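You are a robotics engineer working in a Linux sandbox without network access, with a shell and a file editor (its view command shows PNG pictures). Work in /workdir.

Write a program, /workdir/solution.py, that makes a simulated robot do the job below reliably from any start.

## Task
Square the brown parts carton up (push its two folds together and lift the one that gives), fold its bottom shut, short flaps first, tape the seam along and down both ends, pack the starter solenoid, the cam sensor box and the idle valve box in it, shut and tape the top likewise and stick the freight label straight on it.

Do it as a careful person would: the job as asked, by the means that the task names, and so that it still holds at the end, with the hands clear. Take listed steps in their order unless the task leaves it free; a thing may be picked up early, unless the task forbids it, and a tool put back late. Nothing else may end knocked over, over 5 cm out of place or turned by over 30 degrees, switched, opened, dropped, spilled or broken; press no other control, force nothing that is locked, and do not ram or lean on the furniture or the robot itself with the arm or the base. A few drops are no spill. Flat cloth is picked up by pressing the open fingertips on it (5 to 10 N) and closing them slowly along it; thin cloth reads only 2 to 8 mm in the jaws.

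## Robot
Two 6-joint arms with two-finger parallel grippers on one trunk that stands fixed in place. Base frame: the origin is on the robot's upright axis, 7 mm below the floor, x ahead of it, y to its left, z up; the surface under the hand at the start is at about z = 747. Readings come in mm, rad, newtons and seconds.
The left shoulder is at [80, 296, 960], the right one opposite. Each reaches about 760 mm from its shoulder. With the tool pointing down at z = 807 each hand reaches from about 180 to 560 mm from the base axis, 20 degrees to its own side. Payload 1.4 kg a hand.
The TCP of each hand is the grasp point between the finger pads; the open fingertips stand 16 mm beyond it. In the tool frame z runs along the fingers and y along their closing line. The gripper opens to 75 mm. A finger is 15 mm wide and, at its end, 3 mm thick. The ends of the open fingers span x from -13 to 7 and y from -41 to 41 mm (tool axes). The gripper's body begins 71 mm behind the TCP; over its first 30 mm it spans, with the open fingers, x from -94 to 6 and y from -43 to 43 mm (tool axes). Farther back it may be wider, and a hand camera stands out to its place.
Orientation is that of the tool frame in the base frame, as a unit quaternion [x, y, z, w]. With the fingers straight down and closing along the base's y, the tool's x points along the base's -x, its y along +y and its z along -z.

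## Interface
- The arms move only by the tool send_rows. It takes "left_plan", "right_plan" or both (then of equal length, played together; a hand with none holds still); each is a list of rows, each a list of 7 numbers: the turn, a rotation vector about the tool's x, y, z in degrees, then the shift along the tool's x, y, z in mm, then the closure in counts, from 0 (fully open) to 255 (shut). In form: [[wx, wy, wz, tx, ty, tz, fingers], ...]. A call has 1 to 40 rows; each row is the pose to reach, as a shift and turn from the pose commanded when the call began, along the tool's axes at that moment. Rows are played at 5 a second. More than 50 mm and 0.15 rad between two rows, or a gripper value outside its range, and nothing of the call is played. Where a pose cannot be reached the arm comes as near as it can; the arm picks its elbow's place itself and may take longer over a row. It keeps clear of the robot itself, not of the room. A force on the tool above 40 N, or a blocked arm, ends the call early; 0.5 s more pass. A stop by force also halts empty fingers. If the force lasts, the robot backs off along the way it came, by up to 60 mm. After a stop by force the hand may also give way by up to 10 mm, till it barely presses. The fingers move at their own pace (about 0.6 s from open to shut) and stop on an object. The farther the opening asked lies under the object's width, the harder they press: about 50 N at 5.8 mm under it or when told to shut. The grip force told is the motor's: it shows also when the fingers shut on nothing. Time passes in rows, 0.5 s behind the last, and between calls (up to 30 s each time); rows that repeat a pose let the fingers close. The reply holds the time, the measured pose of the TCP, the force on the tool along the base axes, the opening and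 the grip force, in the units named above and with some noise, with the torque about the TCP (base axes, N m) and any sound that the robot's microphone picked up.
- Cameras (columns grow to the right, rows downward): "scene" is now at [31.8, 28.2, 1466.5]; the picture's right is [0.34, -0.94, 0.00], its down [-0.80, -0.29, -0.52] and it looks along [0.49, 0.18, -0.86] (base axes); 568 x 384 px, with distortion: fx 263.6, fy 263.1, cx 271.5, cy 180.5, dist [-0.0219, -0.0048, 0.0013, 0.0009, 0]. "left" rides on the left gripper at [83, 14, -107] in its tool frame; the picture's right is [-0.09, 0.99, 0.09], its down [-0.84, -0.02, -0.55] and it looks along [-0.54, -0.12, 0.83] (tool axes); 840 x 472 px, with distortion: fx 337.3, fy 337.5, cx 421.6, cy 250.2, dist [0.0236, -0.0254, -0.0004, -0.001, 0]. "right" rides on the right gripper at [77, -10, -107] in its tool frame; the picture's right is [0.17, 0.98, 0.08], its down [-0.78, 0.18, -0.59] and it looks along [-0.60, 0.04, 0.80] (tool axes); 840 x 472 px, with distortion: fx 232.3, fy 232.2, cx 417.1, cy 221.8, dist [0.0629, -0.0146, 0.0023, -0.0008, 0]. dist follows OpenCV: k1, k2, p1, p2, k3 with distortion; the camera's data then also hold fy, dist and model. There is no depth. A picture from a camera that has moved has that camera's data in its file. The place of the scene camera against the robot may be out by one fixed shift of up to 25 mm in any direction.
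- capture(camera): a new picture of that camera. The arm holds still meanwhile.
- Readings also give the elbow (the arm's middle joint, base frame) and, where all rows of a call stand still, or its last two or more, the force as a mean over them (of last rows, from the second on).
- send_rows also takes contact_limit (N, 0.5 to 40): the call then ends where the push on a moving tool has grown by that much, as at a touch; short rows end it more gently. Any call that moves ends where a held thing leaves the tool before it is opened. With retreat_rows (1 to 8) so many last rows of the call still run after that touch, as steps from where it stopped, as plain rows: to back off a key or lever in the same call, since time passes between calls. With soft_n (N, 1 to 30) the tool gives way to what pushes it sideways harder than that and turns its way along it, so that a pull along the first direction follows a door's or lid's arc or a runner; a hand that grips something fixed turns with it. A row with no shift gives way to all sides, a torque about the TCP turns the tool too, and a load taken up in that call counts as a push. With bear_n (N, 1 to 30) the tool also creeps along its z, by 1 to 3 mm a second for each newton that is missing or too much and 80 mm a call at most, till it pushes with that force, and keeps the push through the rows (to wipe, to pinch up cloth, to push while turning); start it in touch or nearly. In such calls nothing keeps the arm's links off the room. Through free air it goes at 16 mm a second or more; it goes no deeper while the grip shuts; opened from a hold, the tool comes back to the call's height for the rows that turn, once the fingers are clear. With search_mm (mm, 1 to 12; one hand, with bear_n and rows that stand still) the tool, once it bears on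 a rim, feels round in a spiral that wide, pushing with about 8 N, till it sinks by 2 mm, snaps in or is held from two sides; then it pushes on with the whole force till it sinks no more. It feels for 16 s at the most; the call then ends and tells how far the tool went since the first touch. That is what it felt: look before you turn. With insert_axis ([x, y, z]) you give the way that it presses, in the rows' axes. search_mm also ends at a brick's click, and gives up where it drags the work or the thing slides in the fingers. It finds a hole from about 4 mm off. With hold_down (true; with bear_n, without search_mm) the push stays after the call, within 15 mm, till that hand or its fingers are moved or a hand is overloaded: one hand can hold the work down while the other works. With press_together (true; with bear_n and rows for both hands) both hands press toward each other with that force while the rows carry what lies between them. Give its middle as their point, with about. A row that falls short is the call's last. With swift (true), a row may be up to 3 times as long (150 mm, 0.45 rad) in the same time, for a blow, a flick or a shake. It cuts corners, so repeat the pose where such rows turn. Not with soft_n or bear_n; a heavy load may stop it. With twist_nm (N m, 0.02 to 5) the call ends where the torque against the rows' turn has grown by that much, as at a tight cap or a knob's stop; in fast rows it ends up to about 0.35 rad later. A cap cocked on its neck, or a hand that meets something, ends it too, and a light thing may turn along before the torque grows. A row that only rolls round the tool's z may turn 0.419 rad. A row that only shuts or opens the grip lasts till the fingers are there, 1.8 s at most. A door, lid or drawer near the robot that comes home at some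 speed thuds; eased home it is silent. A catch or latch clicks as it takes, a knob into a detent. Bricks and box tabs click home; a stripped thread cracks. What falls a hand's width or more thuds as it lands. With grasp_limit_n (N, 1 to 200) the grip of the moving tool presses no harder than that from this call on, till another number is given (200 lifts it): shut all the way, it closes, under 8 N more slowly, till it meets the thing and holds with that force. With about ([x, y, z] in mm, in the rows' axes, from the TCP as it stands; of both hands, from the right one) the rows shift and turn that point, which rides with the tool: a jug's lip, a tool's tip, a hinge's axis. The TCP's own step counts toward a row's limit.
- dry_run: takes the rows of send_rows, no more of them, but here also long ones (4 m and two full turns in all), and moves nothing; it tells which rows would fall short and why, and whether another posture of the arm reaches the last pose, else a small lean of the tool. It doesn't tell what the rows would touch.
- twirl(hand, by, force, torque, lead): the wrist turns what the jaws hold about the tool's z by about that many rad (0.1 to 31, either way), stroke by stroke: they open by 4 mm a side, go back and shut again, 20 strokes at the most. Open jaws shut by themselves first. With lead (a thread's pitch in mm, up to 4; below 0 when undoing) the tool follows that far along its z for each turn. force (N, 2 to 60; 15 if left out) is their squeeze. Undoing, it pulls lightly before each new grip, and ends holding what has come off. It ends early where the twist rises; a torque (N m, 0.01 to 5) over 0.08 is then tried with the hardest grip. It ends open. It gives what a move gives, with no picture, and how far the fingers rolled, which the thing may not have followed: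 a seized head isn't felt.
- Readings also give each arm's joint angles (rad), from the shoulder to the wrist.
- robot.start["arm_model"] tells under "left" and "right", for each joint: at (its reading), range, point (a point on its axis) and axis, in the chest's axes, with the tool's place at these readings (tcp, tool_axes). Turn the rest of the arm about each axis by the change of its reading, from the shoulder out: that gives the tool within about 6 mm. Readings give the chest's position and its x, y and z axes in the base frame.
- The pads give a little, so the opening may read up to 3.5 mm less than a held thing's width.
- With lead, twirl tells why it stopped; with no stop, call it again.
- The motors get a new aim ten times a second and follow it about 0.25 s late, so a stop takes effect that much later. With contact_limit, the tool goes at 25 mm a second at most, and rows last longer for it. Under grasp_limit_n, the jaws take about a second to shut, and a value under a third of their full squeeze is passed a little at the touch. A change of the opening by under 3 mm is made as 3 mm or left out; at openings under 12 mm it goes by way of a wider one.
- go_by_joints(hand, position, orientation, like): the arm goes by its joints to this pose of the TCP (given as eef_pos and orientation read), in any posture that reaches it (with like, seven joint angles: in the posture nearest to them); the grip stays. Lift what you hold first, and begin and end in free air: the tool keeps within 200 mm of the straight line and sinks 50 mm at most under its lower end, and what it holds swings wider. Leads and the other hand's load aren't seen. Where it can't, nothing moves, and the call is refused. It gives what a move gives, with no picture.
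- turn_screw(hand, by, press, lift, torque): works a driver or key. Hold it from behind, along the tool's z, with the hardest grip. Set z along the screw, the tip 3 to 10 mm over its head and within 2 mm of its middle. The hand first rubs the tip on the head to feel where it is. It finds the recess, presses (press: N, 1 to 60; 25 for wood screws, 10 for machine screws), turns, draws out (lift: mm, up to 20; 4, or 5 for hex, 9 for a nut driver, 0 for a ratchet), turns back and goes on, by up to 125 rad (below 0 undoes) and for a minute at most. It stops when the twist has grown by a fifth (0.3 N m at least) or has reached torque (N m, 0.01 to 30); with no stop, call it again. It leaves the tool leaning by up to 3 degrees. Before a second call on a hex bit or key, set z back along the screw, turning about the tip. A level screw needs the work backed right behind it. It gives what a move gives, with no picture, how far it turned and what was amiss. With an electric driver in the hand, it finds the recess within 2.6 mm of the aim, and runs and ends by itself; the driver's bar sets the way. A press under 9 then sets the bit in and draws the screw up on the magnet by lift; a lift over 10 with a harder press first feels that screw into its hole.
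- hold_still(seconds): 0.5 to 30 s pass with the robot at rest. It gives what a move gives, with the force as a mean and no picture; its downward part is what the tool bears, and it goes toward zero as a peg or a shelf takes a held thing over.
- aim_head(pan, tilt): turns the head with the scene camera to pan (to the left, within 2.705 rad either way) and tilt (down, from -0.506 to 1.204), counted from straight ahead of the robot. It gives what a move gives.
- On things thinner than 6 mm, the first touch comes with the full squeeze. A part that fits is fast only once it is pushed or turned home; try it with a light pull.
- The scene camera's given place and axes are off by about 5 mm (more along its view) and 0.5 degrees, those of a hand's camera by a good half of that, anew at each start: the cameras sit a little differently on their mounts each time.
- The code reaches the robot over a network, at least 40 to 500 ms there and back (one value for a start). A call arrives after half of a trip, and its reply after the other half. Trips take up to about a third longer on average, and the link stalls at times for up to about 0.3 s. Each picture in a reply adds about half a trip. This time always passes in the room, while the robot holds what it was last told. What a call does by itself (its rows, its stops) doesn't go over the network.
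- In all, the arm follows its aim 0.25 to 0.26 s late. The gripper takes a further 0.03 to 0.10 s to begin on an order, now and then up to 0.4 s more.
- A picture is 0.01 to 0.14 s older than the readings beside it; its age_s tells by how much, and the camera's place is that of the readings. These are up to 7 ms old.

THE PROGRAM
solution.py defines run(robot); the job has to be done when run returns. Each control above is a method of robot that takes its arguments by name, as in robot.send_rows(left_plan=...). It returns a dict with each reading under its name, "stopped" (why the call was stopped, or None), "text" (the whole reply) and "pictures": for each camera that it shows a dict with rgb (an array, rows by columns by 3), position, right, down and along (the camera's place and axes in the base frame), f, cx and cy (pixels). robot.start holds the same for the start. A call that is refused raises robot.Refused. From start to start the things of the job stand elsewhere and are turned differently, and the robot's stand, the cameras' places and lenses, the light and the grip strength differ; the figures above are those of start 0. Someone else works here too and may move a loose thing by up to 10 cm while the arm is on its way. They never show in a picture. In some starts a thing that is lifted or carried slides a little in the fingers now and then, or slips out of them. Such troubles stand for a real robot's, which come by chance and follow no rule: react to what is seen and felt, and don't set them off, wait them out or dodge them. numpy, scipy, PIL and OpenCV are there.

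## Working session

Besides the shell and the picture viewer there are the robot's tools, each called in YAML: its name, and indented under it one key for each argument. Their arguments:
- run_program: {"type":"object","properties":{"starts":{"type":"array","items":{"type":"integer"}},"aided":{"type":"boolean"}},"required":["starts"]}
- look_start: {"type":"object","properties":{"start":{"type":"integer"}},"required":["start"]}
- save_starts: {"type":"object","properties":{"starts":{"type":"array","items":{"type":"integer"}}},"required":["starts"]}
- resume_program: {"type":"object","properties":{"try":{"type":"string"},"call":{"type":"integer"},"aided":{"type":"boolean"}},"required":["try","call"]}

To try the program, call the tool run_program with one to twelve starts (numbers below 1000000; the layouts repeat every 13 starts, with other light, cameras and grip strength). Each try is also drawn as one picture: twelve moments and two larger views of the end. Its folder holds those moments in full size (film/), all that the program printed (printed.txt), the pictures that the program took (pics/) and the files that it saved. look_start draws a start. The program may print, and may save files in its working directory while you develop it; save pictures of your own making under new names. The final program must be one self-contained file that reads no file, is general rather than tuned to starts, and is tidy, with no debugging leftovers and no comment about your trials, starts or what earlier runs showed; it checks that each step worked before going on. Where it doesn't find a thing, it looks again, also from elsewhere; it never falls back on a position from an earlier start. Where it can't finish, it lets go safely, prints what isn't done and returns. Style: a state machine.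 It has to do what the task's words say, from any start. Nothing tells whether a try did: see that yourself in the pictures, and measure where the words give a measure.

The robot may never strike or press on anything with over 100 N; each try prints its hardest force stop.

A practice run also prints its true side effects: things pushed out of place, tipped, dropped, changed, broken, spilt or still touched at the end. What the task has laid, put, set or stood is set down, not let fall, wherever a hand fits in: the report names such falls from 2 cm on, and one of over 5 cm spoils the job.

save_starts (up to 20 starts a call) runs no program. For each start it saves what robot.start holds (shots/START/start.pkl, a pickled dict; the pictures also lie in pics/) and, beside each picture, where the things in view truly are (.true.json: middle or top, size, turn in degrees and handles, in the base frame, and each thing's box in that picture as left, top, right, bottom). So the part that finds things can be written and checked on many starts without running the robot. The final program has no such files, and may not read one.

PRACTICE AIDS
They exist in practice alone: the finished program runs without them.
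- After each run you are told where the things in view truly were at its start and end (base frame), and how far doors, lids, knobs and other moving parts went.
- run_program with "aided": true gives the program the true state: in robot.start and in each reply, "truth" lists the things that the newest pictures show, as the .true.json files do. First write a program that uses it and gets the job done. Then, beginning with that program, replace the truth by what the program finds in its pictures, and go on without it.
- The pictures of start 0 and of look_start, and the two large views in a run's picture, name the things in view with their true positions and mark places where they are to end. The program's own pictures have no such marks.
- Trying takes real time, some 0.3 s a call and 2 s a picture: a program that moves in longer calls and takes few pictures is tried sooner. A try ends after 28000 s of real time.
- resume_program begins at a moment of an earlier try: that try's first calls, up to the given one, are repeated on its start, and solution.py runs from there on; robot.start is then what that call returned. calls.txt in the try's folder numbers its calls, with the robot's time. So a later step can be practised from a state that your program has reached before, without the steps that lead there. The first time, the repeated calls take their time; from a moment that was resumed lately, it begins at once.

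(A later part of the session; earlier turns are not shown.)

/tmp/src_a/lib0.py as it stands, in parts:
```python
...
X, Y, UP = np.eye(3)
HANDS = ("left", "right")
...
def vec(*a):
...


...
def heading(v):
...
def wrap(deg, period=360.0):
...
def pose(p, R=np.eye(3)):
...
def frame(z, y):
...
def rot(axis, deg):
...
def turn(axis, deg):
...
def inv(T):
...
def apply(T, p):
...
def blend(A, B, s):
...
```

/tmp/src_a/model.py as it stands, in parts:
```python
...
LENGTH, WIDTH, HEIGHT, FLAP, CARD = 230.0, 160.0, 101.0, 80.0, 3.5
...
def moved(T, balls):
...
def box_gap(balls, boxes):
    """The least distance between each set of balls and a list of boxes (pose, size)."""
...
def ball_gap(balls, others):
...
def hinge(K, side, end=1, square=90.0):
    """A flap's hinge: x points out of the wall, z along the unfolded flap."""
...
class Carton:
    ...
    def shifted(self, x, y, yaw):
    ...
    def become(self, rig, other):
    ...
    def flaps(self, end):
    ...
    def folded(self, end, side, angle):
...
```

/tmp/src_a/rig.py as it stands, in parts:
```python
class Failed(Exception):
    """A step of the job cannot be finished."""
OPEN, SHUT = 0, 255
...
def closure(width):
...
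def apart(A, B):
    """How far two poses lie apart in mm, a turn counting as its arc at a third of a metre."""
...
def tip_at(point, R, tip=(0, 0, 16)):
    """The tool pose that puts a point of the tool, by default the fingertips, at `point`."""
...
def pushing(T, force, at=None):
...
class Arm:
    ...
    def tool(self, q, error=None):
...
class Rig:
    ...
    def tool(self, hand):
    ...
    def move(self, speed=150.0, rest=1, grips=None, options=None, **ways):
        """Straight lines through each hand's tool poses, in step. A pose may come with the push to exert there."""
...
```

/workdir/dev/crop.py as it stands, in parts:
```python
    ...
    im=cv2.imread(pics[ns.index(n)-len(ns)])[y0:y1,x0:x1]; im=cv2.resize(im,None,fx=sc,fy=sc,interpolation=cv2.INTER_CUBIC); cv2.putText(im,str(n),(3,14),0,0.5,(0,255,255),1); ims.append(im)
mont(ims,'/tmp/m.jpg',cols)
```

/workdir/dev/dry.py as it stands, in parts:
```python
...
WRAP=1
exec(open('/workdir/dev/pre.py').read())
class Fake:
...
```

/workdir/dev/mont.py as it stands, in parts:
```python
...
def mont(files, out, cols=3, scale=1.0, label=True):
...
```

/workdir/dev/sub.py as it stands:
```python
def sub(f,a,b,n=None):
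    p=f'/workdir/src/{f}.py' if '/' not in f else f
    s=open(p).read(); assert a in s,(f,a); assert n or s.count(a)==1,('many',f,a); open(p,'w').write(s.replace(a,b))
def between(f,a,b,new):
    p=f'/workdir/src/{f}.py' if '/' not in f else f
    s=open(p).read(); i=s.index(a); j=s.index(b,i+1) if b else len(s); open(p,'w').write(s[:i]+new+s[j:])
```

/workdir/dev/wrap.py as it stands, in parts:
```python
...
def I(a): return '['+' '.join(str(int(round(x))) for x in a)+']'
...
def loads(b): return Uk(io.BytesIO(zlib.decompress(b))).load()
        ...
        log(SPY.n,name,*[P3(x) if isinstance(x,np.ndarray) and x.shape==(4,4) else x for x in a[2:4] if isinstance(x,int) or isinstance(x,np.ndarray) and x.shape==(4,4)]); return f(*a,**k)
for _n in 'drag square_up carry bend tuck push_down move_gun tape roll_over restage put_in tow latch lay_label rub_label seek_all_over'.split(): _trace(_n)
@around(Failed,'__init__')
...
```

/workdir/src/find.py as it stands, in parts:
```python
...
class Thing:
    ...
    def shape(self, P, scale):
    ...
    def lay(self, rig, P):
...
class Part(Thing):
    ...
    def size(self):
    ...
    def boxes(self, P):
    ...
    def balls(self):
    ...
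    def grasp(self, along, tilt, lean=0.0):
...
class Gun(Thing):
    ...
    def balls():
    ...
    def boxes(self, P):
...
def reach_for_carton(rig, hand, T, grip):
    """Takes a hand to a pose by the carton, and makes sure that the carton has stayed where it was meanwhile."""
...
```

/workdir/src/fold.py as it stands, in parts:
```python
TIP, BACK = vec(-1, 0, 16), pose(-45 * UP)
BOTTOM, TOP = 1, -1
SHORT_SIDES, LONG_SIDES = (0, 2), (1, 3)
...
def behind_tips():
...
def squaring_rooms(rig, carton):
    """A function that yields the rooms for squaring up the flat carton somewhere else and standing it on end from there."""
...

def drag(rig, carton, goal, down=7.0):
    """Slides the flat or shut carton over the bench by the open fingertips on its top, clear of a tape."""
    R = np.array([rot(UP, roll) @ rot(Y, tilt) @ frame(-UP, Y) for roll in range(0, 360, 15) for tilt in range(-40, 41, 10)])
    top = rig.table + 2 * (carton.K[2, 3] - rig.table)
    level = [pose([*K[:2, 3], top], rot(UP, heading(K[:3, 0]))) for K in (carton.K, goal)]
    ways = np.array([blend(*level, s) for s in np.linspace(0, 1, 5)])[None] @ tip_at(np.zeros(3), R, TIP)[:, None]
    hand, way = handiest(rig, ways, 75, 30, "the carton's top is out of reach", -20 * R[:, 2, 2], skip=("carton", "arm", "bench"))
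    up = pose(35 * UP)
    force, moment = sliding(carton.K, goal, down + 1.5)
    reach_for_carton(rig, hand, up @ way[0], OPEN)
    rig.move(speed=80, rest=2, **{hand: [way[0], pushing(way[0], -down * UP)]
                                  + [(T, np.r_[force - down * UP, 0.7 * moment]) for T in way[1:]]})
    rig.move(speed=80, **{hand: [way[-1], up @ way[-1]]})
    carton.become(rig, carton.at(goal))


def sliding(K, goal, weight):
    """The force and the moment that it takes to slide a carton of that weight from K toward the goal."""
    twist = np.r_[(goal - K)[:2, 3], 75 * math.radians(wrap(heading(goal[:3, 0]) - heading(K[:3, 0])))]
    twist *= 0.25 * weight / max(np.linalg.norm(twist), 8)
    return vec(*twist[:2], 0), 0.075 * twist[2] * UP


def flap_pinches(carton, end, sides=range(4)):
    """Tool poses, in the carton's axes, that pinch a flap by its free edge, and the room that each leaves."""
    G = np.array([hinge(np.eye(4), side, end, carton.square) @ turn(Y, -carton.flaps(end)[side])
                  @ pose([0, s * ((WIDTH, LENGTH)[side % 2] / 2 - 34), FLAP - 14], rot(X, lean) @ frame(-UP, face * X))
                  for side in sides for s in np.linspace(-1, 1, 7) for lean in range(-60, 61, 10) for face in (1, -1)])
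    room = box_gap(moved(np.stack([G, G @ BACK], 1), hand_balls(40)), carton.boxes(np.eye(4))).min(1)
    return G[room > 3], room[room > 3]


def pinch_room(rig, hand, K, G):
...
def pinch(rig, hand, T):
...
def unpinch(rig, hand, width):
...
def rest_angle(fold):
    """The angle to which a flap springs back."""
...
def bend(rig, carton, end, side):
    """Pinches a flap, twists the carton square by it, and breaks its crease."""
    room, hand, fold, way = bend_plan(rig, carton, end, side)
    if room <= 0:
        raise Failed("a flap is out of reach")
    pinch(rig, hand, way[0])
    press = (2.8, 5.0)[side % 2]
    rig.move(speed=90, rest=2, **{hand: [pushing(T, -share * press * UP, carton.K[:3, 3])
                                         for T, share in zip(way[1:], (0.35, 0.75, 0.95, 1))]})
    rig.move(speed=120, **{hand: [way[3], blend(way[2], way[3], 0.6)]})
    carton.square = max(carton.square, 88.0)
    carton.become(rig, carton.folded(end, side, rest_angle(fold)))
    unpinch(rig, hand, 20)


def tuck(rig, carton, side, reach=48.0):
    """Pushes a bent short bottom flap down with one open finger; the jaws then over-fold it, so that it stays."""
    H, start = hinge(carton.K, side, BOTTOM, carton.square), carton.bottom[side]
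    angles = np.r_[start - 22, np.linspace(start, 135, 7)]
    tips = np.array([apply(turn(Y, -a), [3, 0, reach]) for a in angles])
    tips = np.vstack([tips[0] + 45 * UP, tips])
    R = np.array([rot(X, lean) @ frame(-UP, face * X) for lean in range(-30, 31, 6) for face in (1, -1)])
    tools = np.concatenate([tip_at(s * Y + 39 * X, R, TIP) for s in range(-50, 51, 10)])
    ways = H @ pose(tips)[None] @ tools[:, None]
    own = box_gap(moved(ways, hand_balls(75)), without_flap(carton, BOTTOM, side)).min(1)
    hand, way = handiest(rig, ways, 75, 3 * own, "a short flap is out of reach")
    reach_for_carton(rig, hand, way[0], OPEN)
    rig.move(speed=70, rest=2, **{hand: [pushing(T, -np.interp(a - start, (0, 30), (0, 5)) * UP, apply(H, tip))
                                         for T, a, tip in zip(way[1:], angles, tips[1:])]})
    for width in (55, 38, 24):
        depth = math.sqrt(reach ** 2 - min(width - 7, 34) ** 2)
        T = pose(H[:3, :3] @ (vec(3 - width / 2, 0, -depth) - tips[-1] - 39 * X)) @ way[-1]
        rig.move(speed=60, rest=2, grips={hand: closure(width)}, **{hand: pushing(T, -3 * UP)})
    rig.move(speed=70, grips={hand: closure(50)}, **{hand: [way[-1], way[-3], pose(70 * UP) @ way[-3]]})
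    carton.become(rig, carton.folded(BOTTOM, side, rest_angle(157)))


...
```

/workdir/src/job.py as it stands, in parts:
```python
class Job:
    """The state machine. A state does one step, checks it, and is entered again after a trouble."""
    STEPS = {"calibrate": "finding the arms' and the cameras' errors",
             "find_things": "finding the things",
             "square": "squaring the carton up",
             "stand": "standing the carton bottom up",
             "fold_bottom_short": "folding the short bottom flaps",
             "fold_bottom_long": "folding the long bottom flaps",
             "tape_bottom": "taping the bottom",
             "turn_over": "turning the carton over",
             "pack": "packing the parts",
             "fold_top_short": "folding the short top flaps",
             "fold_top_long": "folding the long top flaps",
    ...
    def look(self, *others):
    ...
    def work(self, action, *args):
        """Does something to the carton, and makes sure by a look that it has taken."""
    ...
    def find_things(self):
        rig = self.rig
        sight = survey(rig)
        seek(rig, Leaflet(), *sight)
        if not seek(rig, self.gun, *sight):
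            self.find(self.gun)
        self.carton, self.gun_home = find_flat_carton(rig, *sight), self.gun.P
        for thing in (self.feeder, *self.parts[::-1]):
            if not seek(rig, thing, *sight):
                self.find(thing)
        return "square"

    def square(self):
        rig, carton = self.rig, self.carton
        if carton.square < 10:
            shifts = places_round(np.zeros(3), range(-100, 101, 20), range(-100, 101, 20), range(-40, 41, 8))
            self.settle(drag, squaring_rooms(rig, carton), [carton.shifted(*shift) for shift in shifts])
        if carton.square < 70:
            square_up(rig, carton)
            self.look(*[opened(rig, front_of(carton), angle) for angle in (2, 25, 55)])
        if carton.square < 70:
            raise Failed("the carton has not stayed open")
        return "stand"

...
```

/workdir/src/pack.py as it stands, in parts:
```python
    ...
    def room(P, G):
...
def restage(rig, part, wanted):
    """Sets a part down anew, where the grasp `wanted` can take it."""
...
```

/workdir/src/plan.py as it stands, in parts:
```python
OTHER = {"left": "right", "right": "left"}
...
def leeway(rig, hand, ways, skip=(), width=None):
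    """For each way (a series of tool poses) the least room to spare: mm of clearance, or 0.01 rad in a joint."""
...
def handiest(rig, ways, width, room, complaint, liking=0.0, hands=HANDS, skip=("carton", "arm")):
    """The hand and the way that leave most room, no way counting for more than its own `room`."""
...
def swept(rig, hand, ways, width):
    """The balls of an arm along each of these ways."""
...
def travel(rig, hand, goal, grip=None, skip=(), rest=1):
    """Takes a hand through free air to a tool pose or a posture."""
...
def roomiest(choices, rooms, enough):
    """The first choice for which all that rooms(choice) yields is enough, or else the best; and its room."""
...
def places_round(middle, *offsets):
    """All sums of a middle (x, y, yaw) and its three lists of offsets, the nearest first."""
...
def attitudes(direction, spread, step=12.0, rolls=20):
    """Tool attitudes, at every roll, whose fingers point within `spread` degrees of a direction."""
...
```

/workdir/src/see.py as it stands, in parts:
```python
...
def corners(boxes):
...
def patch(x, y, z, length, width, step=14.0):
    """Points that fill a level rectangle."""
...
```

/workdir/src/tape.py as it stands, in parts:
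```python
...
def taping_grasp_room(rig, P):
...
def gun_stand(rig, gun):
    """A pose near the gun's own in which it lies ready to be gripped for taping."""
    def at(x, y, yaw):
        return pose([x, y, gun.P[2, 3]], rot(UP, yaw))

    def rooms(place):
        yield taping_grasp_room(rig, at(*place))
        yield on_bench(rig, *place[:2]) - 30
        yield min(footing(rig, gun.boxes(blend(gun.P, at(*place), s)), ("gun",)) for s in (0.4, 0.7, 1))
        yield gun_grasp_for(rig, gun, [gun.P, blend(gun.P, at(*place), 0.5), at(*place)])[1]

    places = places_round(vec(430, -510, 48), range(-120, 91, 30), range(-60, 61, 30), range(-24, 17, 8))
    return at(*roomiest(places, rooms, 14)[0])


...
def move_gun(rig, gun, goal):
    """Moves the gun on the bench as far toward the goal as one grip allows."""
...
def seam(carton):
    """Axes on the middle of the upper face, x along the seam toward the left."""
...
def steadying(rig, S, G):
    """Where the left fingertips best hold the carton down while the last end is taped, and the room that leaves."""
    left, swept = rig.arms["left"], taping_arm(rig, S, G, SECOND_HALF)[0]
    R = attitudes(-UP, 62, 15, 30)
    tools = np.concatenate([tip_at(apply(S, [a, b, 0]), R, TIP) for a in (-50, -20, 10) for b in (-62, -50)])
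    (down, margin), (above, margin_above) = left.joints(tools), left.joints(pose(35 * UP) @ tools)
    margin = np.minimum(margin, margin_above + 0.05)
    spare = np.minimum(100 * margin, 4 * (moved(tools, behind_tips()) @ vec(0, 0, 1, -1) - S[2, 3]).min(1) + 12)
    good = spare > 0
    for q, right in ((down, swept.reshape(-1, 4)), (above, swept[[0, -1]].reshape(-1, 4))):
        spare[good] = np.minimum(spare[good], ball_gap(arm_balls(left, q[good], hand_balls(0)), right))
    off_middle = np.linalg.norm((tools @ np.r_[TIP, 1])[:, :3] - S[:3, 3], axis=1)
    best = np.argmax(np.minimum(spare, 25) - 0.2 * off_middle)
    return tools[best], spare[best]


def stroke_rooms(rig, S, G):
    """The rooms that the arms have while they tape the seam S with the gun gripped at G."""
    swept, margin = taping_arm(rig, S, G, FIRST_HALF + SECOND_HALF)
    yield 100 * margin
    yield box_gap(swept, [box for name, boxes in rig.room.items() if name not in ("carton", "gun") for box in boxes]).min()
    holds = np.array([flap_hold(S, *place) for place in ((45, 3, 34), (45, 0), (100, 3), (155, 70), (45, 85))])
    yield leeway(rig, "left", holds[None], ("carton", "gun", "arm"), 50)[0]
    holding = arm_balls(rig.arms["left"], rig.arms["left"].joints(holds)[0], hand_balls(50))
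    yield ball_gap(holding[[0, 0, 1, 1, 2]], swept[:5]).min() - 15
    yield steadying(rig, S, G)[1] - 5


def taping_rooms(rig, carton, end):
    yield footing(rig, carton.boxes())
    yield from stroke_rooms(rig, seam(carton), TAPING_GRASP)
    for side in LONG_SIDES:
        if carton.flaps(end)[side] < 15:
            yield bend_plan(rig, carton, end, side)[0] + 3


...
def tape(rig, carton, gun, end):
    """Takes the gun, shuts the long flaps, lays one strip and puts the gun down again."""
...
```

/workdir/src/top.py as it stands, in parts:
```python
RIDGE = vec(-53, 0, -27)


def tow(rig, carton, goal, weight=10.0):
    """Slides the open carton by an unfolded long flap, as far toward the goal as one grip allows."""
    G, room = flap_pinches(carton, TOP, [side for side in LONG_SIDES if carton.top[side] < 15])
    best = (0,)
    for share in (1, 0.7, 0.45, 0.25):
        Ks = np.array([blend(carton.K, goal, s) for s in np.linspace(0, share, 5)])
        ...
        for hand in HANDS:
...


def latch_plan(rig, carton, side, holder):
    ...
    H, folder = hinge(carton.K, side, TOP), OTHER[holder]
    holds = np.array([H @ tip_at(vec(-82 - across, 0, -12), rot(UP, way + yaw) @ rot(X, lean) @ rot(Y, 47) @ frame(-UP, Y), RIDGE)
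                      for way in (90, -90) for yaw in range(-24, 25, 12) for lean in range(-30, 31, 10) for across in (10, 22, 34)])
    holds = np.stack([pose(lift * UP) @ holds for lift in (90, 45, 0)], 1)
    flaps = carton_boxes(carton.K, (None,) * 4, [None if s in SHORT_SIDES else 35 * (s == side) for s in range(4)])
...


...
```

```bash
cd /workdir; sed -i 's/left, swept = rig.arms\["left"\]/left, taping = rig.arms["left"]/; s/(down, swept.reshape(-1, 4)), (above, swept\[/(down, taping.reshape(-1, 4)), (above, taping[/; s/    swept, margin = taping_arm/    taping, margin = taping_arm/; s/box_gap(swept, \[/box_gap(taping, [/; s/swept\[:5\]/taping[:5]/' src/tape.py
cat >> dev/pre.py <<'E'
def P3(P): return I([*P[:2,3],heading(P[:3,0])])
_world=world
def world(s): return loads(open('/workdir/runs/079_start8/ck_046.pkl','rb').read())['job'] if s==8 else _world(s)
E
cat > /tmp/a.py <<'E'
exec(open('/workdir/dev/pre.py').read())
park=lambda *a:None
import matplotlib
E
cat > /tmp/a.py <<'E'
exec(open('/workdir/dev/pre.py').read())
park=lambda *a:None
ims=[]
def px(p): return np.round(np.column_stack([(600-p[:,1])*.3,(900-p[:,0])*.3])).astype(np.int32)
for s in range(13):
    job=world(s); rig,c,gun=job.rig,job.carton,job.gun
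    im=np.full((250,420,3),255,np.uint8)
    cv2.polylines(im,[px(rig.outline[:,0])],True,(150,150,150))
    for n,b in rig.room.items():
        if n not in('bench',):
            for x in b: cv2.polylines(im,[cv2.convexHull(px(corners([x])))],True,(0,0,0))
    S=gun_stand(rig,gun)
    for x in gun.boxes(S): cv2.polylines(im,[cv2.convexHull(px(corners([x])))],True,(0,0,255))
    cv2.putText(im,str(s),(3,14),0,0.5,(255,0,0),1); ims.append(im)
    if s==0:
      for x in range(250,560,50): print(x,[ (y,[w for w in range(-20,80,8) if taping_grasp_room(rig,pose([x,y,gun.P[2,3]],rot(UP,w)))>12][:1]) for y in range(-700,-480,50)])
mont(ims,'/tmp/m.jpg',4)
E
python3 /tmp/a.py
```

```text
250 [(-700, [-12]), (-650, [-4]), (-600, [-4]), (-550, [-4]), (-500, [4])]
300 [(-700, [-4]), (-650, [4]), (-600, [4]), (-550, [4]), (-500, [12])]
350 [(-700, [4]), (-650, [4]), (-600, [12]), (-550, [12]), (-500, [20])]
400 [(-700, [12]), (-650, [12]), (-600, [12]), (-550, [20]), (-500, [28])]
450 [(-700, []), (-650, [20]), (-600, [20]), (-550, [28]), (-500, [28])]
500 [(-700, []), (-650, []), (-600, []), (-550, [28]), (-500, [36])]
550 [(-700, []), (-650, []), (-600, []), (-550, []), (-500, [36])]
```

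View /tmp/m.jpg

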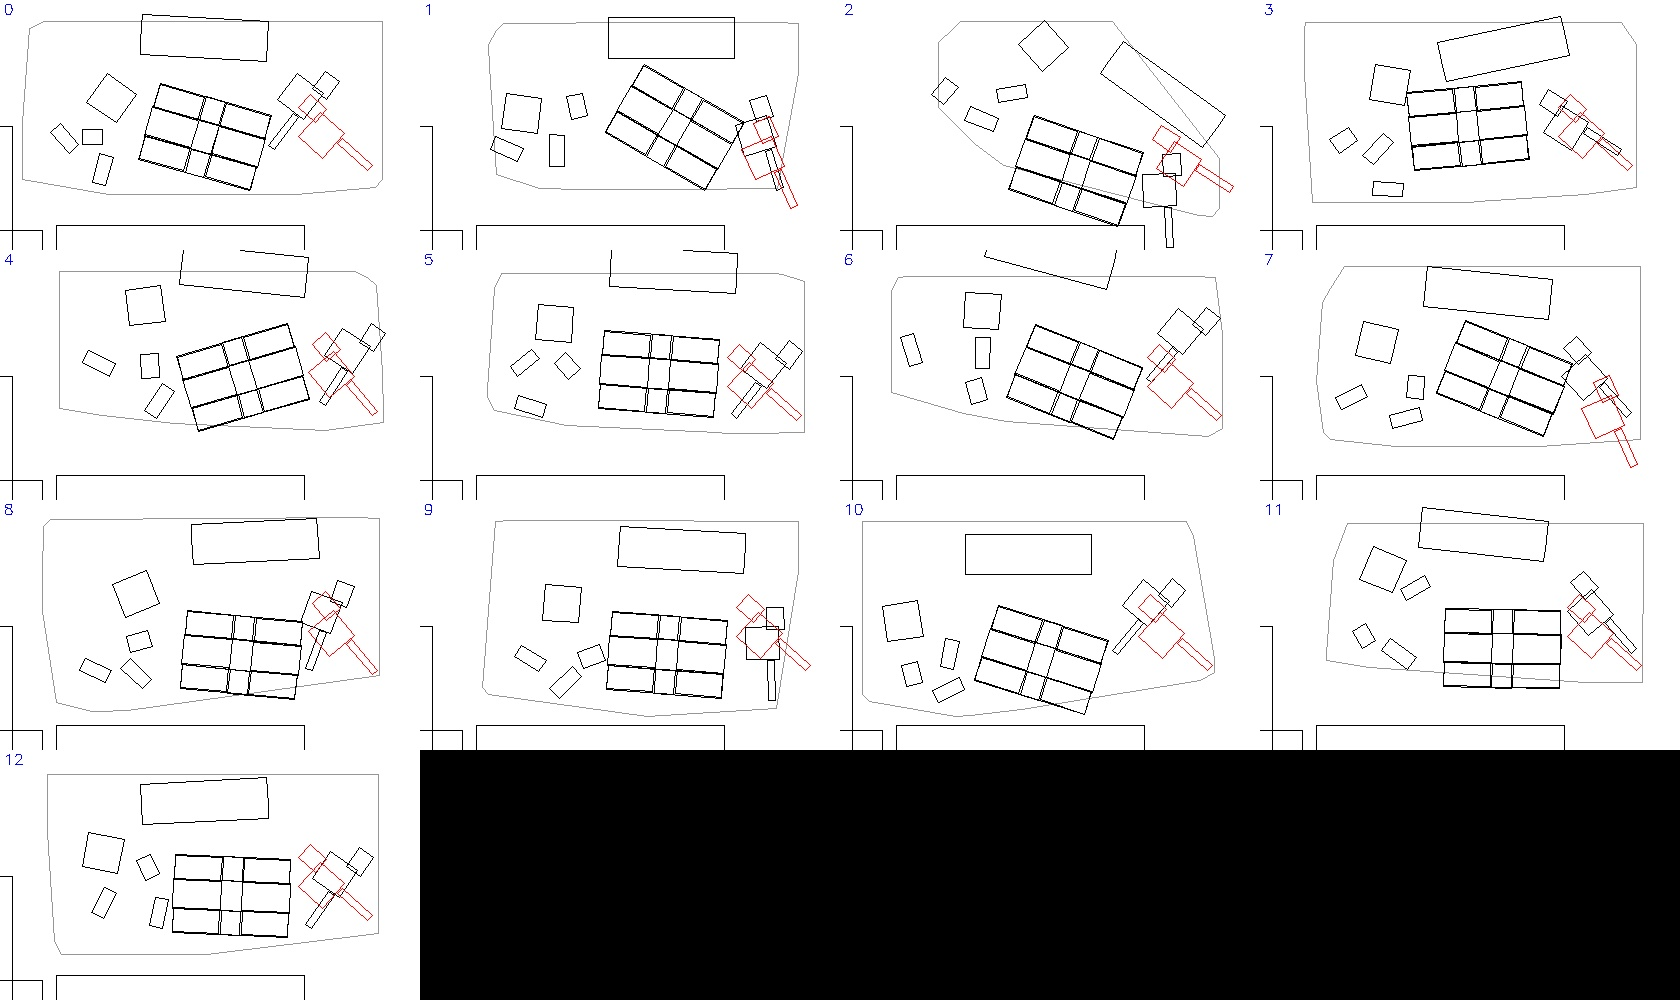

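```bash
cd /workdir; sed -i 's/places_round(vec(430, -510, 48), range(-120, 91, 30), range(-60, 61, 30), range(-24, 17, 8))/places_round(vec(430, -570, 32), range(-120, 91, 30), range(-30, 121, 30), range(-16, 33, 8))/' src/tape.py
cat > /tmp/a.py <<'E'
exec(open('/workdir/dev/pre.py').read())
park=lambda *a:None
for s in range(13):
    job=world(s); rig,c,gun=job.rig,job.carton,job.gun
    r0=taping_grasp_room(rig,gun.P)
    gun.lay(rig,gun_stand(rig,gun))
    rooms=squaring_rooms(rig,c)
    shifts = places_round(np.zeros(3), range(-100, 101, 20), range(-140, 101, 20), range(-40, 41, 8))
    t=time.time();goal,best=roomiest([c.shifted(*x) for x in shifts],lambda K:rooms(c.at(K)),16)
    print(s,P3(c.K),'->',P3(goal),I(rooms(c.at(goal))),'gun',round(r0),P3(job.gun.P),round(time.time()-t))
E
python3 /tmp/a.py
```

```text
0 [444 -82 -106] -> [424 -142 -106] [29 102 117 18 22 19] gun -61 [430 -570 32] 1
1 [477 -247 -120] -> [397 -247 -104] [26 31 71 22 22 19] gun -2 [340 -570 24] 2
2 [331 -185 -109] -> [371 -225 -117] [23 25 36 12 14 39] gun 23 [340 -570 56] 5
3 [481 -92 -84] -> [441 -172 -100] [18 47 154 22 22 18] gun 50 [430 -570 32] 3
4 [476 -209 -74] -> [396 -249 -114] [14 42 29 18 22 35] gun -94 [430 -570 32] 8
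5 [489 -194 -94] -> [469 -234 -110] [22 54 114 22 22 17] gun -88 [430 -570 32] 1
6 [461 -181 -112] -> [461 -221 -112] [30 50 95 16 22 26] gun -68 [430 -570 32] 0
7 [474 -213 -112] -> [434 -273 -120] [18 46 112 18 22 23] gun 44 [400 -600 16] 2
8 [385 -203 -96] -> [385 -223 -112] [38 41 63 17 22 34] gun -101 [430 -570 32] 1
9 [386 -221 -95] -> [386 -301 -127] [6 8 101 6 7 35] gun -23 [430 -570 32] 5
10 [368 -70 -108] -> [408 -90 -108] [25 61 128 22 20 18] gun -49 [430 -570 32] 1
11 [406 -206 -91] -> [406 -226 -107] [21 46 39 22 22 20] gun 35 [430 -570 32] 1
12 [415 -171 -92] -> [375 -251 -108] [17 47 79 22 22 23] gun -95 [430 -570 32] 3
```

```bash
cd /workdir; cat > /tmp/e.py <<'E'
exec(open('/workdir/dev/sub.py').read())
between('fold','def drag(','def flap_pinches(','''def drag_plan(rig, carton, goal):
    """The room, and each hand's way, for sliding the flat or shut carton by its top, the fingertips clear of a tape."""
    top = rig.table + 2 * (carton.K[2, 3] - rig.table)
    ends = [pose([*K[:2, 3], top], rot(UP, heading(K[:3, 0]))) for K in (carton.K, goal)]
    level = np.array([pose(lift * UP) @ blend(*ends, s) for s, lift in ((0, 35), (0, 0), (0.5, 0), (1, 0), (1, 35))])
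    spots = patch(0, 0, 0, 320, 160, 80) if carton.square < 45 else patch(0, 0, 0, 190, 126, 95)
    tools = tip_at(spots[:, None], attitudes(-UP, 45, 15, 30), TIP).reshape(-1, 4, 4)
    ways, spots = level[None] @ tools[:, None], (tools @ np.r_[TIP, 1])[:, :3]
    over = 4 * (moved(tools, behind_tips()) @ vec(0, 0, 1, -1)).min(1) + 6
    upright, leftward = 55 * -tools[:, 2, 2] - 30, spots @ level[2, 1, :3]
    spare, best = {}, {}
    for hand in HANDS:
        spare[hand] = np.min([leeway(rig, hand, ways, ("carton", "arm", "bench"), 0), over, upright], 0)
        by_spot = np.argsort(-spare[hand].reshape(len(np.unique(leftward.round(3))), -1), 1)
        best[hand] = (by_spot[:, :5] + by_spot.shape[1] * np.arange(len(by_spot))[:, None]).ravel()
    a, b = best.values()
    gap = np.array([ball_gap(balls, swept(rig, "right", ways[b], 0)).min(1) for balls in swept(rig, "left", ways[a], 0)])
    span = np.linalg.norm(spots[a, None] - spots[b], axis=2) - 0.3 * np.linalg.norm(spots[a, None] + spots[b], axis=2)
    room = np.minimum(np.minimum(spare["left"][a, None], spare["right"][b]), np.minimum(gap - 20, span / 8 - 6))
    i, j = np.unravel_index(room.argmax(), room.shape)
    return room.max(), {"left": ways[a[i]], "right": ways[b[j]]}


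def drag(rig, carton, goal, down=5.0):
    """Slides the flat or shut carton over the bench, as far toward the goal as the hands reach."""
    for share in (1, 0.6, 0.3):
        K = blend(carton.K, goal, share)
        room, ways = drag_plan(rig, carton, K)
        if room > 3:
            break
    else:
        raise Failed("the carton's top is out of reach")
    keys = {}
    for hand, (_, *way, _) in ways.items():
        run = apply(way[-1], TIP) - apply(way[0], TIP)
        force = 0.36 * down * run / max(np.linalg.norm(run), 8) - down * UP
        keys[hand] = [way[0], pushing(way[0], -down * UP)] + [pushing(T, force, apply(T, TIP)) for T in way]
    travel(rig, "left", ways["left"][0], SHUT, rest=0)
    reach_for_carton(rig, "right", ways["right"][0], SHUT)
    rig.move(speed=80, rest=2, **keys)
    rig.move(speed=80, **{hand: list(way[-2:]) for hand, way in ways.items()})
    carton.become(rig, carton.at(K))


''')
sub('fold','''    tools = tip_at(spots[:, None], attitudes(-UP, 45, 15, 30), TIP).reshape(-1, 4, 4)
    ways, spots = level[None] @ tools[:, None], (tools @ np.r_[TIP, 1])[:, :3]
    over = 4 * (moved(tools, behind_tips()) @ vec(0, 0, 1, -1)).min(1) + 6
    upright, leftward = 55 * -tools[:, 2, 2] - 30, spots @ level[2, 1, :3]
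    spare, best = {}, {}
    for hand in HANDS:
        spare[hand] = np.min([leeway(rig, hand, ways, ("carton", "arm", "bench"), 0), over, upright], 0)
        by_spot = np.argsort(-spare[hand].reshape(len(np.unique(leftward.round(3))), -1), 1)
        best[hand] = (by_spot[:, :5] + by_spot.shape[1] * np.arange(len(by_spot))[:, None]).ravel()
    a, b = best.values()
    gap = np.array([ball_gap(balls, swept(rig, "right", ways[b], 0)).min(1) for balls in swept(rig, "left", ways[a], 0)])
''','''    R = attitudes(-UP, 45, 15, 30)
    tools = tip_at(spots[:, None], R, TIP).reshape(-1, 4, 4)
    ways, firsts, spots = level[None] @ tools[:, None], len(R) * np.arange(len(spots)), np.repeat(spots, len(R), 0)
    upright = np.minimum(4 * (moved(tools, behind_tips()) @ vec(0, 0, 1, -1)).min(1) + 6, -55 * tools[:, 2, 2] - 30)
    spare = {hand: np.minimum(leeway(rig, hand, ways, ("carton", "arm", "bench"), 0), upright) for hand in HANDS}
    a, b = ((np.argsort(-spare[hand].reshape(-1, len(R)), 1)[:, :5] + firsts[:, None]).ravel() for hand in HANDS)
    right = swept(rig, "right", ways[b, 1:4], 0)
    gap = np.array([ball_gap(left, right).min(1) for left in swept(rig, "left", ways[a, 1:4], 0)])
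''')
sub('top','''def tow(''','''def sliding(K, goal, weight):
    """The force and the moment that it takes to slide a carton of that weight from K toward the goal."""
    twist = np.r_[(goal - K)[:2, 3], 75 * math.radians(wrap(heading(goal[:3, 0]) - heading(K[:3, 0])))]
    twist *= 0.25 * weight / max(np.linalg.norm(twist), 8)
    return vec(*twist[:2], 0), 0.075 * twist[2] * UP


def tow(''')
sub('top','''RIDGE = vec(-53, 0, -27)


''','')
sub('fold','TIP, BACK = vec(-1, 0, 16), pose(-45 * UP)','TIP, RIDGE, BACK = vec(-1, 0, 16), vec(-53, 0, -27), pose(-45 * UP)')
sub('fold','''    rig.move(speed=120, **{hand: [way[3], blend(way[2], way[3], 0.6)]})
''','''    if apart(rig.tool(hand), way[-1]) > 45:
        rig.move(speed=90, **{hand: list(way[:0:-1])})
        unpinch(rig, hand, 40)
        raise Failed("something keeps a flap from folding")
    rig.move(speed=120, **{hand: [way[3], blend(way[2], way[3], 0.6)]})
''')
sub('fold','''def tuck(''','''def steady(rig, carton, hand, other_balls):
    """Holds the empty carton down by a long bottom flap, clear of the other arm's balls. False if there is no room."""
    G, room = flap_pinches(carton, BOTTOM, LONG_SIDES)
    room = np.minimum(pinch_room(rig, hand, carton.K, G), np.minimum(3 * room, 25))
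    G, room = carton.K @ G[room > 0], room[room > 0]
    room = np.minimum(room, [ball_gap(balls, other_balls) - 20 for balls in swept(rig, hand, G, 40)])
    if room.max(initial=0) < 3:
        return False
    T = G[np.argmax(room - 0.03 * np.linalg.norm((G - carton.K)[:, :2, 3], axis=1))]
    pinch(rig, hand, T)
    rig.move(speed=80, rest=0, **{hand: pushing(T, -6 * UP)})
    return True


def tuck(''')
sub('fold','''    reach_for_carton(rig, hand, way[0], OPEN)
''','''    steadied = steady(rig, carton, OTHER[hand], swept(rig, hand, way[::2], 75).reshape(-1, 4))
    reach_for_carton(rig, hand, way[0], OPEN)
''')
sub('fold','''    rig.move(speed=70, grips={hand: closure(50)}, **{hand: [way[-1], way[-3], pose(70 * UP) @ way[-3]]})
    carton.become(rig, carton.folded(BOTTOM, side, rest_angle(157)))
''','''    resisted = (rig.tool(hand) - T)[2, 3] > -2.5
    rig.move(speed=70, grips={hand: closure(50)}, **{hand: [way[-1], way[-3], pose(70 * UP) @ way[-3]]})
    if resisted:
        carton.become(rig, carton.folded(BOTTOM, side, rest_angle(157)))
    park(rig, hand)
    if steadied:
        unpinch(rig, OTHER[hand], 40)
    if not resisted:
        raise Failed("a short flap has not gone in")


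def ridge_tools(leans):
    """Tool poses that lay the sloped edge of the shut fingers level along y, its middle at the origin."""
    return np.array([tip_at(np.zeros(3), rot(UP, way + yaw) @ rot(X, lean) @ rot(Y, 47) @ frame(-UP, Y), RIDGE)
                     for way in (90, -90) for yaw in leans for lean in range(-30, 31, 10)])


def press_shut(rig, carton, end):
    """Lays the fingers' edge across both bent long flaps and presses them shut, which leaves them half shut."""
    angles, S = carton.flaps(end)[1::2], seam(carton)
    edges = [apply(inv(S) @ hinge(carton.K, side, end) @ turn(Y, -a), FLAP * UP) for side, a in zip(LONG_SIDES, angles)]
    middle, height = np.mean(edges, 0)[1], np.max(edges, 0)[2]
    tools = np.concatenate([pose(along * X) @ ridge_tools((-8, 0, 8)) for along in (0, -30, 30, -60, 60)])
    stages = ((middle, height + 25), (middle, height - 3), (middle, height - 20), (0, 2), (0, height + 25))
    ways = S @ pose([(0, *stage) for stage in stages])[None] @ tools[:, None]
    hand, (above, *way, away) = handiest(rig, ways, 0.0, 22, "the long flaps are out of reach",
                                         -0.05 * np.abs(tools[:, 0, 3]) - 10 * np.abs(tools[:, 0, 2]))
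    reach_for_carton(rig, hand, above, SHUT)
    rig.move(speed=70, rest=2, **{hand: [pushing(T, -press * UP, apply(T, RIDGE)) for T, press in zip(way, (0, 8, 12))]})
    shut = (rig.tool(hand) - way[-1])[2, 3] < 20
    rig.move(speed=90, **{hand: [way[-1], away]})
    if not shut:
        raise Failed("the long flaps do not shut")
    carton.flaps(end)[1::2] = rest_angle(89)
    carton.become(rig, carton)
''')
sub('top','''    holds = np.array([H @ tip_at(vec(-82 - across, 0, -12), rot(UP, way + yaw) @ rot(X, lean) @ rot(Y, 47) @ frame(-UP, Y), RIDGE)
                      for way in (90, -90) for yaw in range(-24, 25, 12) for lean in range(-30, 31, 10) for across in (10, 22, 34)])
''','''    holds = np.concatenate([H @ pose([-across, 0, -12]) @ ridge_tools(range(-24, 25, 12)) for across in (92, 104, 116)])
''')
sub('fold','def ridge_tools(leans)','def ridge_tools(yaws)'); sub('fold','for yaw in leans for','for yaw in yaws for')
sub('job','''        for side in LONG_SIDES:
            self.work(push_down, end, side)
''','''        self.work(press_shut, end)
''')
sub('job','''        return "square"

    def square(self):''','''        return "make_room"

    def make_room(self):
        rig, gun = self.rig, self.gun
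        stand = gun_stand(rig, gun)
        for _ in range(3):
            if apart(gun.P, stand) > 30:
                move_gun(rig, gun, stand)
        park(rig)
        for part in self.parts:
            if box_gap(moved(part.P, part.balls()), self.carton.boxes()) < 30:
                restage(rig, part, part.grasp(0, 0))
        self.look()
        return "square"

    def square(self):''')
sub('job','''             "square": ''','''             "make_room": "making room round the carton",
             "square": ''')
sub('job','range(-100, 101, 20), range(-100, 101, 20), range(-40, 41, 8)','range(-100, 101, 20), range(-140, 101, 20), range(-40, 41, 8)')
E
python3 /tmp/e.py; sed -i "s/for _n in 'drag square_up/for _n in 'steady press_shut drag square_up/" dev/wrap.py; cat dev/dry.py; (python3 dev/dry.py 9 & python3 dev/dry.py 12; wait) 2>&1 | tail; grep -v seen /tmp/dry9/log.txt | cut -c1-100 | tail -n +9 | tr '\n' ';'
```

```text
"""dry run on an ideal robot"""
WRAP=1
exec(open('/workdir/dev/pre.py').read())
class Fake:
    class Refused(Exception): pass
    def __init__(s,rig):
        s.rig=rig; s.start={}; s.o={h:75 for h in HANDS}; s.rows=0; s.g={h:0 for h in HANDS}
        for h,a in rig.arms.items(): a.command=fk(h,PARK[h]); a.lead=np.zeros(6); a.grip=0
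        s.T={h:a.command for h,a in rig.arms.items()}; rig.reading=s.rep()
    def rep(s,**k):
        r=dict(stopped=None,text='heard: rip, snap',clock=s.rows/5); T={h:fk(h,ik(h,s.T[h])[0]-s.rig.arms[h].lead) for h in HANDS}
        for h in HANDS: r.update({h+'_eef_pos':T[h][:3,3],h+'_orientation':Rot.from_matrix(T[h][:3,:3]).as_quat(),h+'_ft_force':[0,0,0],h+'_opening':s.o[h]})
        return r
    def send_rows(s,**k):
        B={}; rig=s.rig; who=caller(5)
        for h in HANDS:
            T0=s.T[h]; Q=[]
            for r in k.get(h+'_plan',[]):
                T=T0@small_pose(np.r_[r[3:6],r[:3]]); D=inv(s.T[h])@T
                assert np.linalg.norm(D[:3,3])<50 and np.linalg.norm(rotvec(D[:3,:3]))<.15,'row too long'
                s.T[h]=T; Q.append(ik(h,T)[0])
                if r[6]!=s.g[h]:
                    s.g[h]=r[6]; s.o[h]=max(75*(1-r[6]/255),2.6 if '<pinch' in who else 21.8 if 'lift_gun' in who else JOB.parts[len(JOB.packed)].size[1]-2 if 'fetch' in who else 0)
            a=rig.arms[h]; B[h]=arm_balls(a,np.array(Q or [ik(h,T0)[0]])-a.lead,np.vstack([hand_balls(s.o[h]),a.held]))
            if Q:
                for n,b in rig.room.items():
                    g=box_gap(B[h],b).min()
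                    if g<1 and n not in ('carton','bench') and not (n=='gun' and '_gun' in who) and not (len(JOB.packed)<3 and n==JOB.parts[len(JOB.packed)].name and JOB.state=='pack'): log('## near',n,h,round(g),who)
        g=ball_gap(B['left'],B['right']).min()
        if g<20: log('## arms',round(g),who)
        s.rows+=3+len(k.get('left_plan') or k['right_plan']); return s.rep()
class SPY: n=0; truth={}
def _relook(rig,c,*o): park(rig); c.become(rig,c); return 0
def _reach(rig,hand,T,grip): travel(rig,hand,T,grip,rest=0)
_pres=Thing.presence
for s in map(int,sys.argv[1:]):
    os.makedirs(f'/tmp/dry{s}',exist_ok=True); os.chdir(f'/tmp/dry{s}'); os.system('rm -f *'); Thing.presence=_pres
    JOB=world(s); SPY=JOB.rig.robot=Spy(Fake(JOB.rig)); JOB.TRIES=1
    relook=_relook; reach_for_carton=_reach; Thing.confirm=lambda *a:None; grasp_seen=lambda r,t,G:G; Thing.presence=lambda *a:0; Thing.map_in=lambda *a:(); Rig.look=lambda *a:None; Job.find=lambda *a:None; checkpoint=lambda *a:None
    label_seen=lambda r,c,p:p
    try: JOB.run()
    except Exception: traceback.print_exc()
    print(s,JOB.state,SPY.n,SPY.r.rows/5,'s'); sys.stdout.flush(); os.system("grep -E '^##|^!!' log.txt | head -8")
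9 make_room 14 30.0 s
## near idle valve box left -10 send_rows<f<fetch<restage<make_room
!! 11 the idle valve box is not in the hand as it should be @ check_held<fetch<restage<make_room
## near idle valve box left 0 send_rows<f<withdraw<give_up<run
## near idle valve box left 0 send_rows<f<back_off<withdraw<give_up
The carton is packed, taped and labelled.
12 done 329 927.0 s
## near cam sensor box left -5 send_rows<f<fetch<restage<make_room
## near cam sensor box left -3 send_rows<f<let_go<restage<make_room
## near idle valve box left -2 send_rows<f<travel<park<square_up
0 move_gun [430 -570 32];8 restage [0 0 0];8  place restage [490 300 110] 22;## near idle valve box left -10 send_rows<f<fetch<restage<make_room;!! 11 the idle valve box is not in the hand as it should be @ check_held<fetch<restage<make_room;## near idle valve box left 0 send_rows<f<withdraw<give_up<run;## near idle valve box left 0 send_rows<f<back_off<withdraw<give_up;
```

```bash
cd /workdir; python3 - <<'E'
s=open('dev/dry.py').read()
s=s.replace("JOB.parts[len(JOB.packed)].size[1]-2","min(JOB.parts,key=lambda p:np.linalg.norm((p.P-T)[:3,3])).size[1]-2").replace("not (len(JOB.packed)<3 and n==JOB.parts[len(JOB.packed)].name and JOB.state=='pack')","not ('fetch' in who or 'let_go' in who)")
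open('dev/dry.py','w').write(s)
E
(python3 dev/dry.py 9 0 & python3 dev/dry.py 2 8; wait) 2>&1 | grep -v "is packed"; ./mk TRIES=3 UNTIL=done
```

```text
9 done 320 920.6 s
## near feeder left -4 send_rows<f<travel<park<square_up
2 done 328 950.2 s
## arms 18 send_rows<f<down_the_near_end<tape<tape
## arms 16 send_rows<f<down_the_near_end<tape<tape
0 done 310 902.8 s
8 done 309 896.2 s
```

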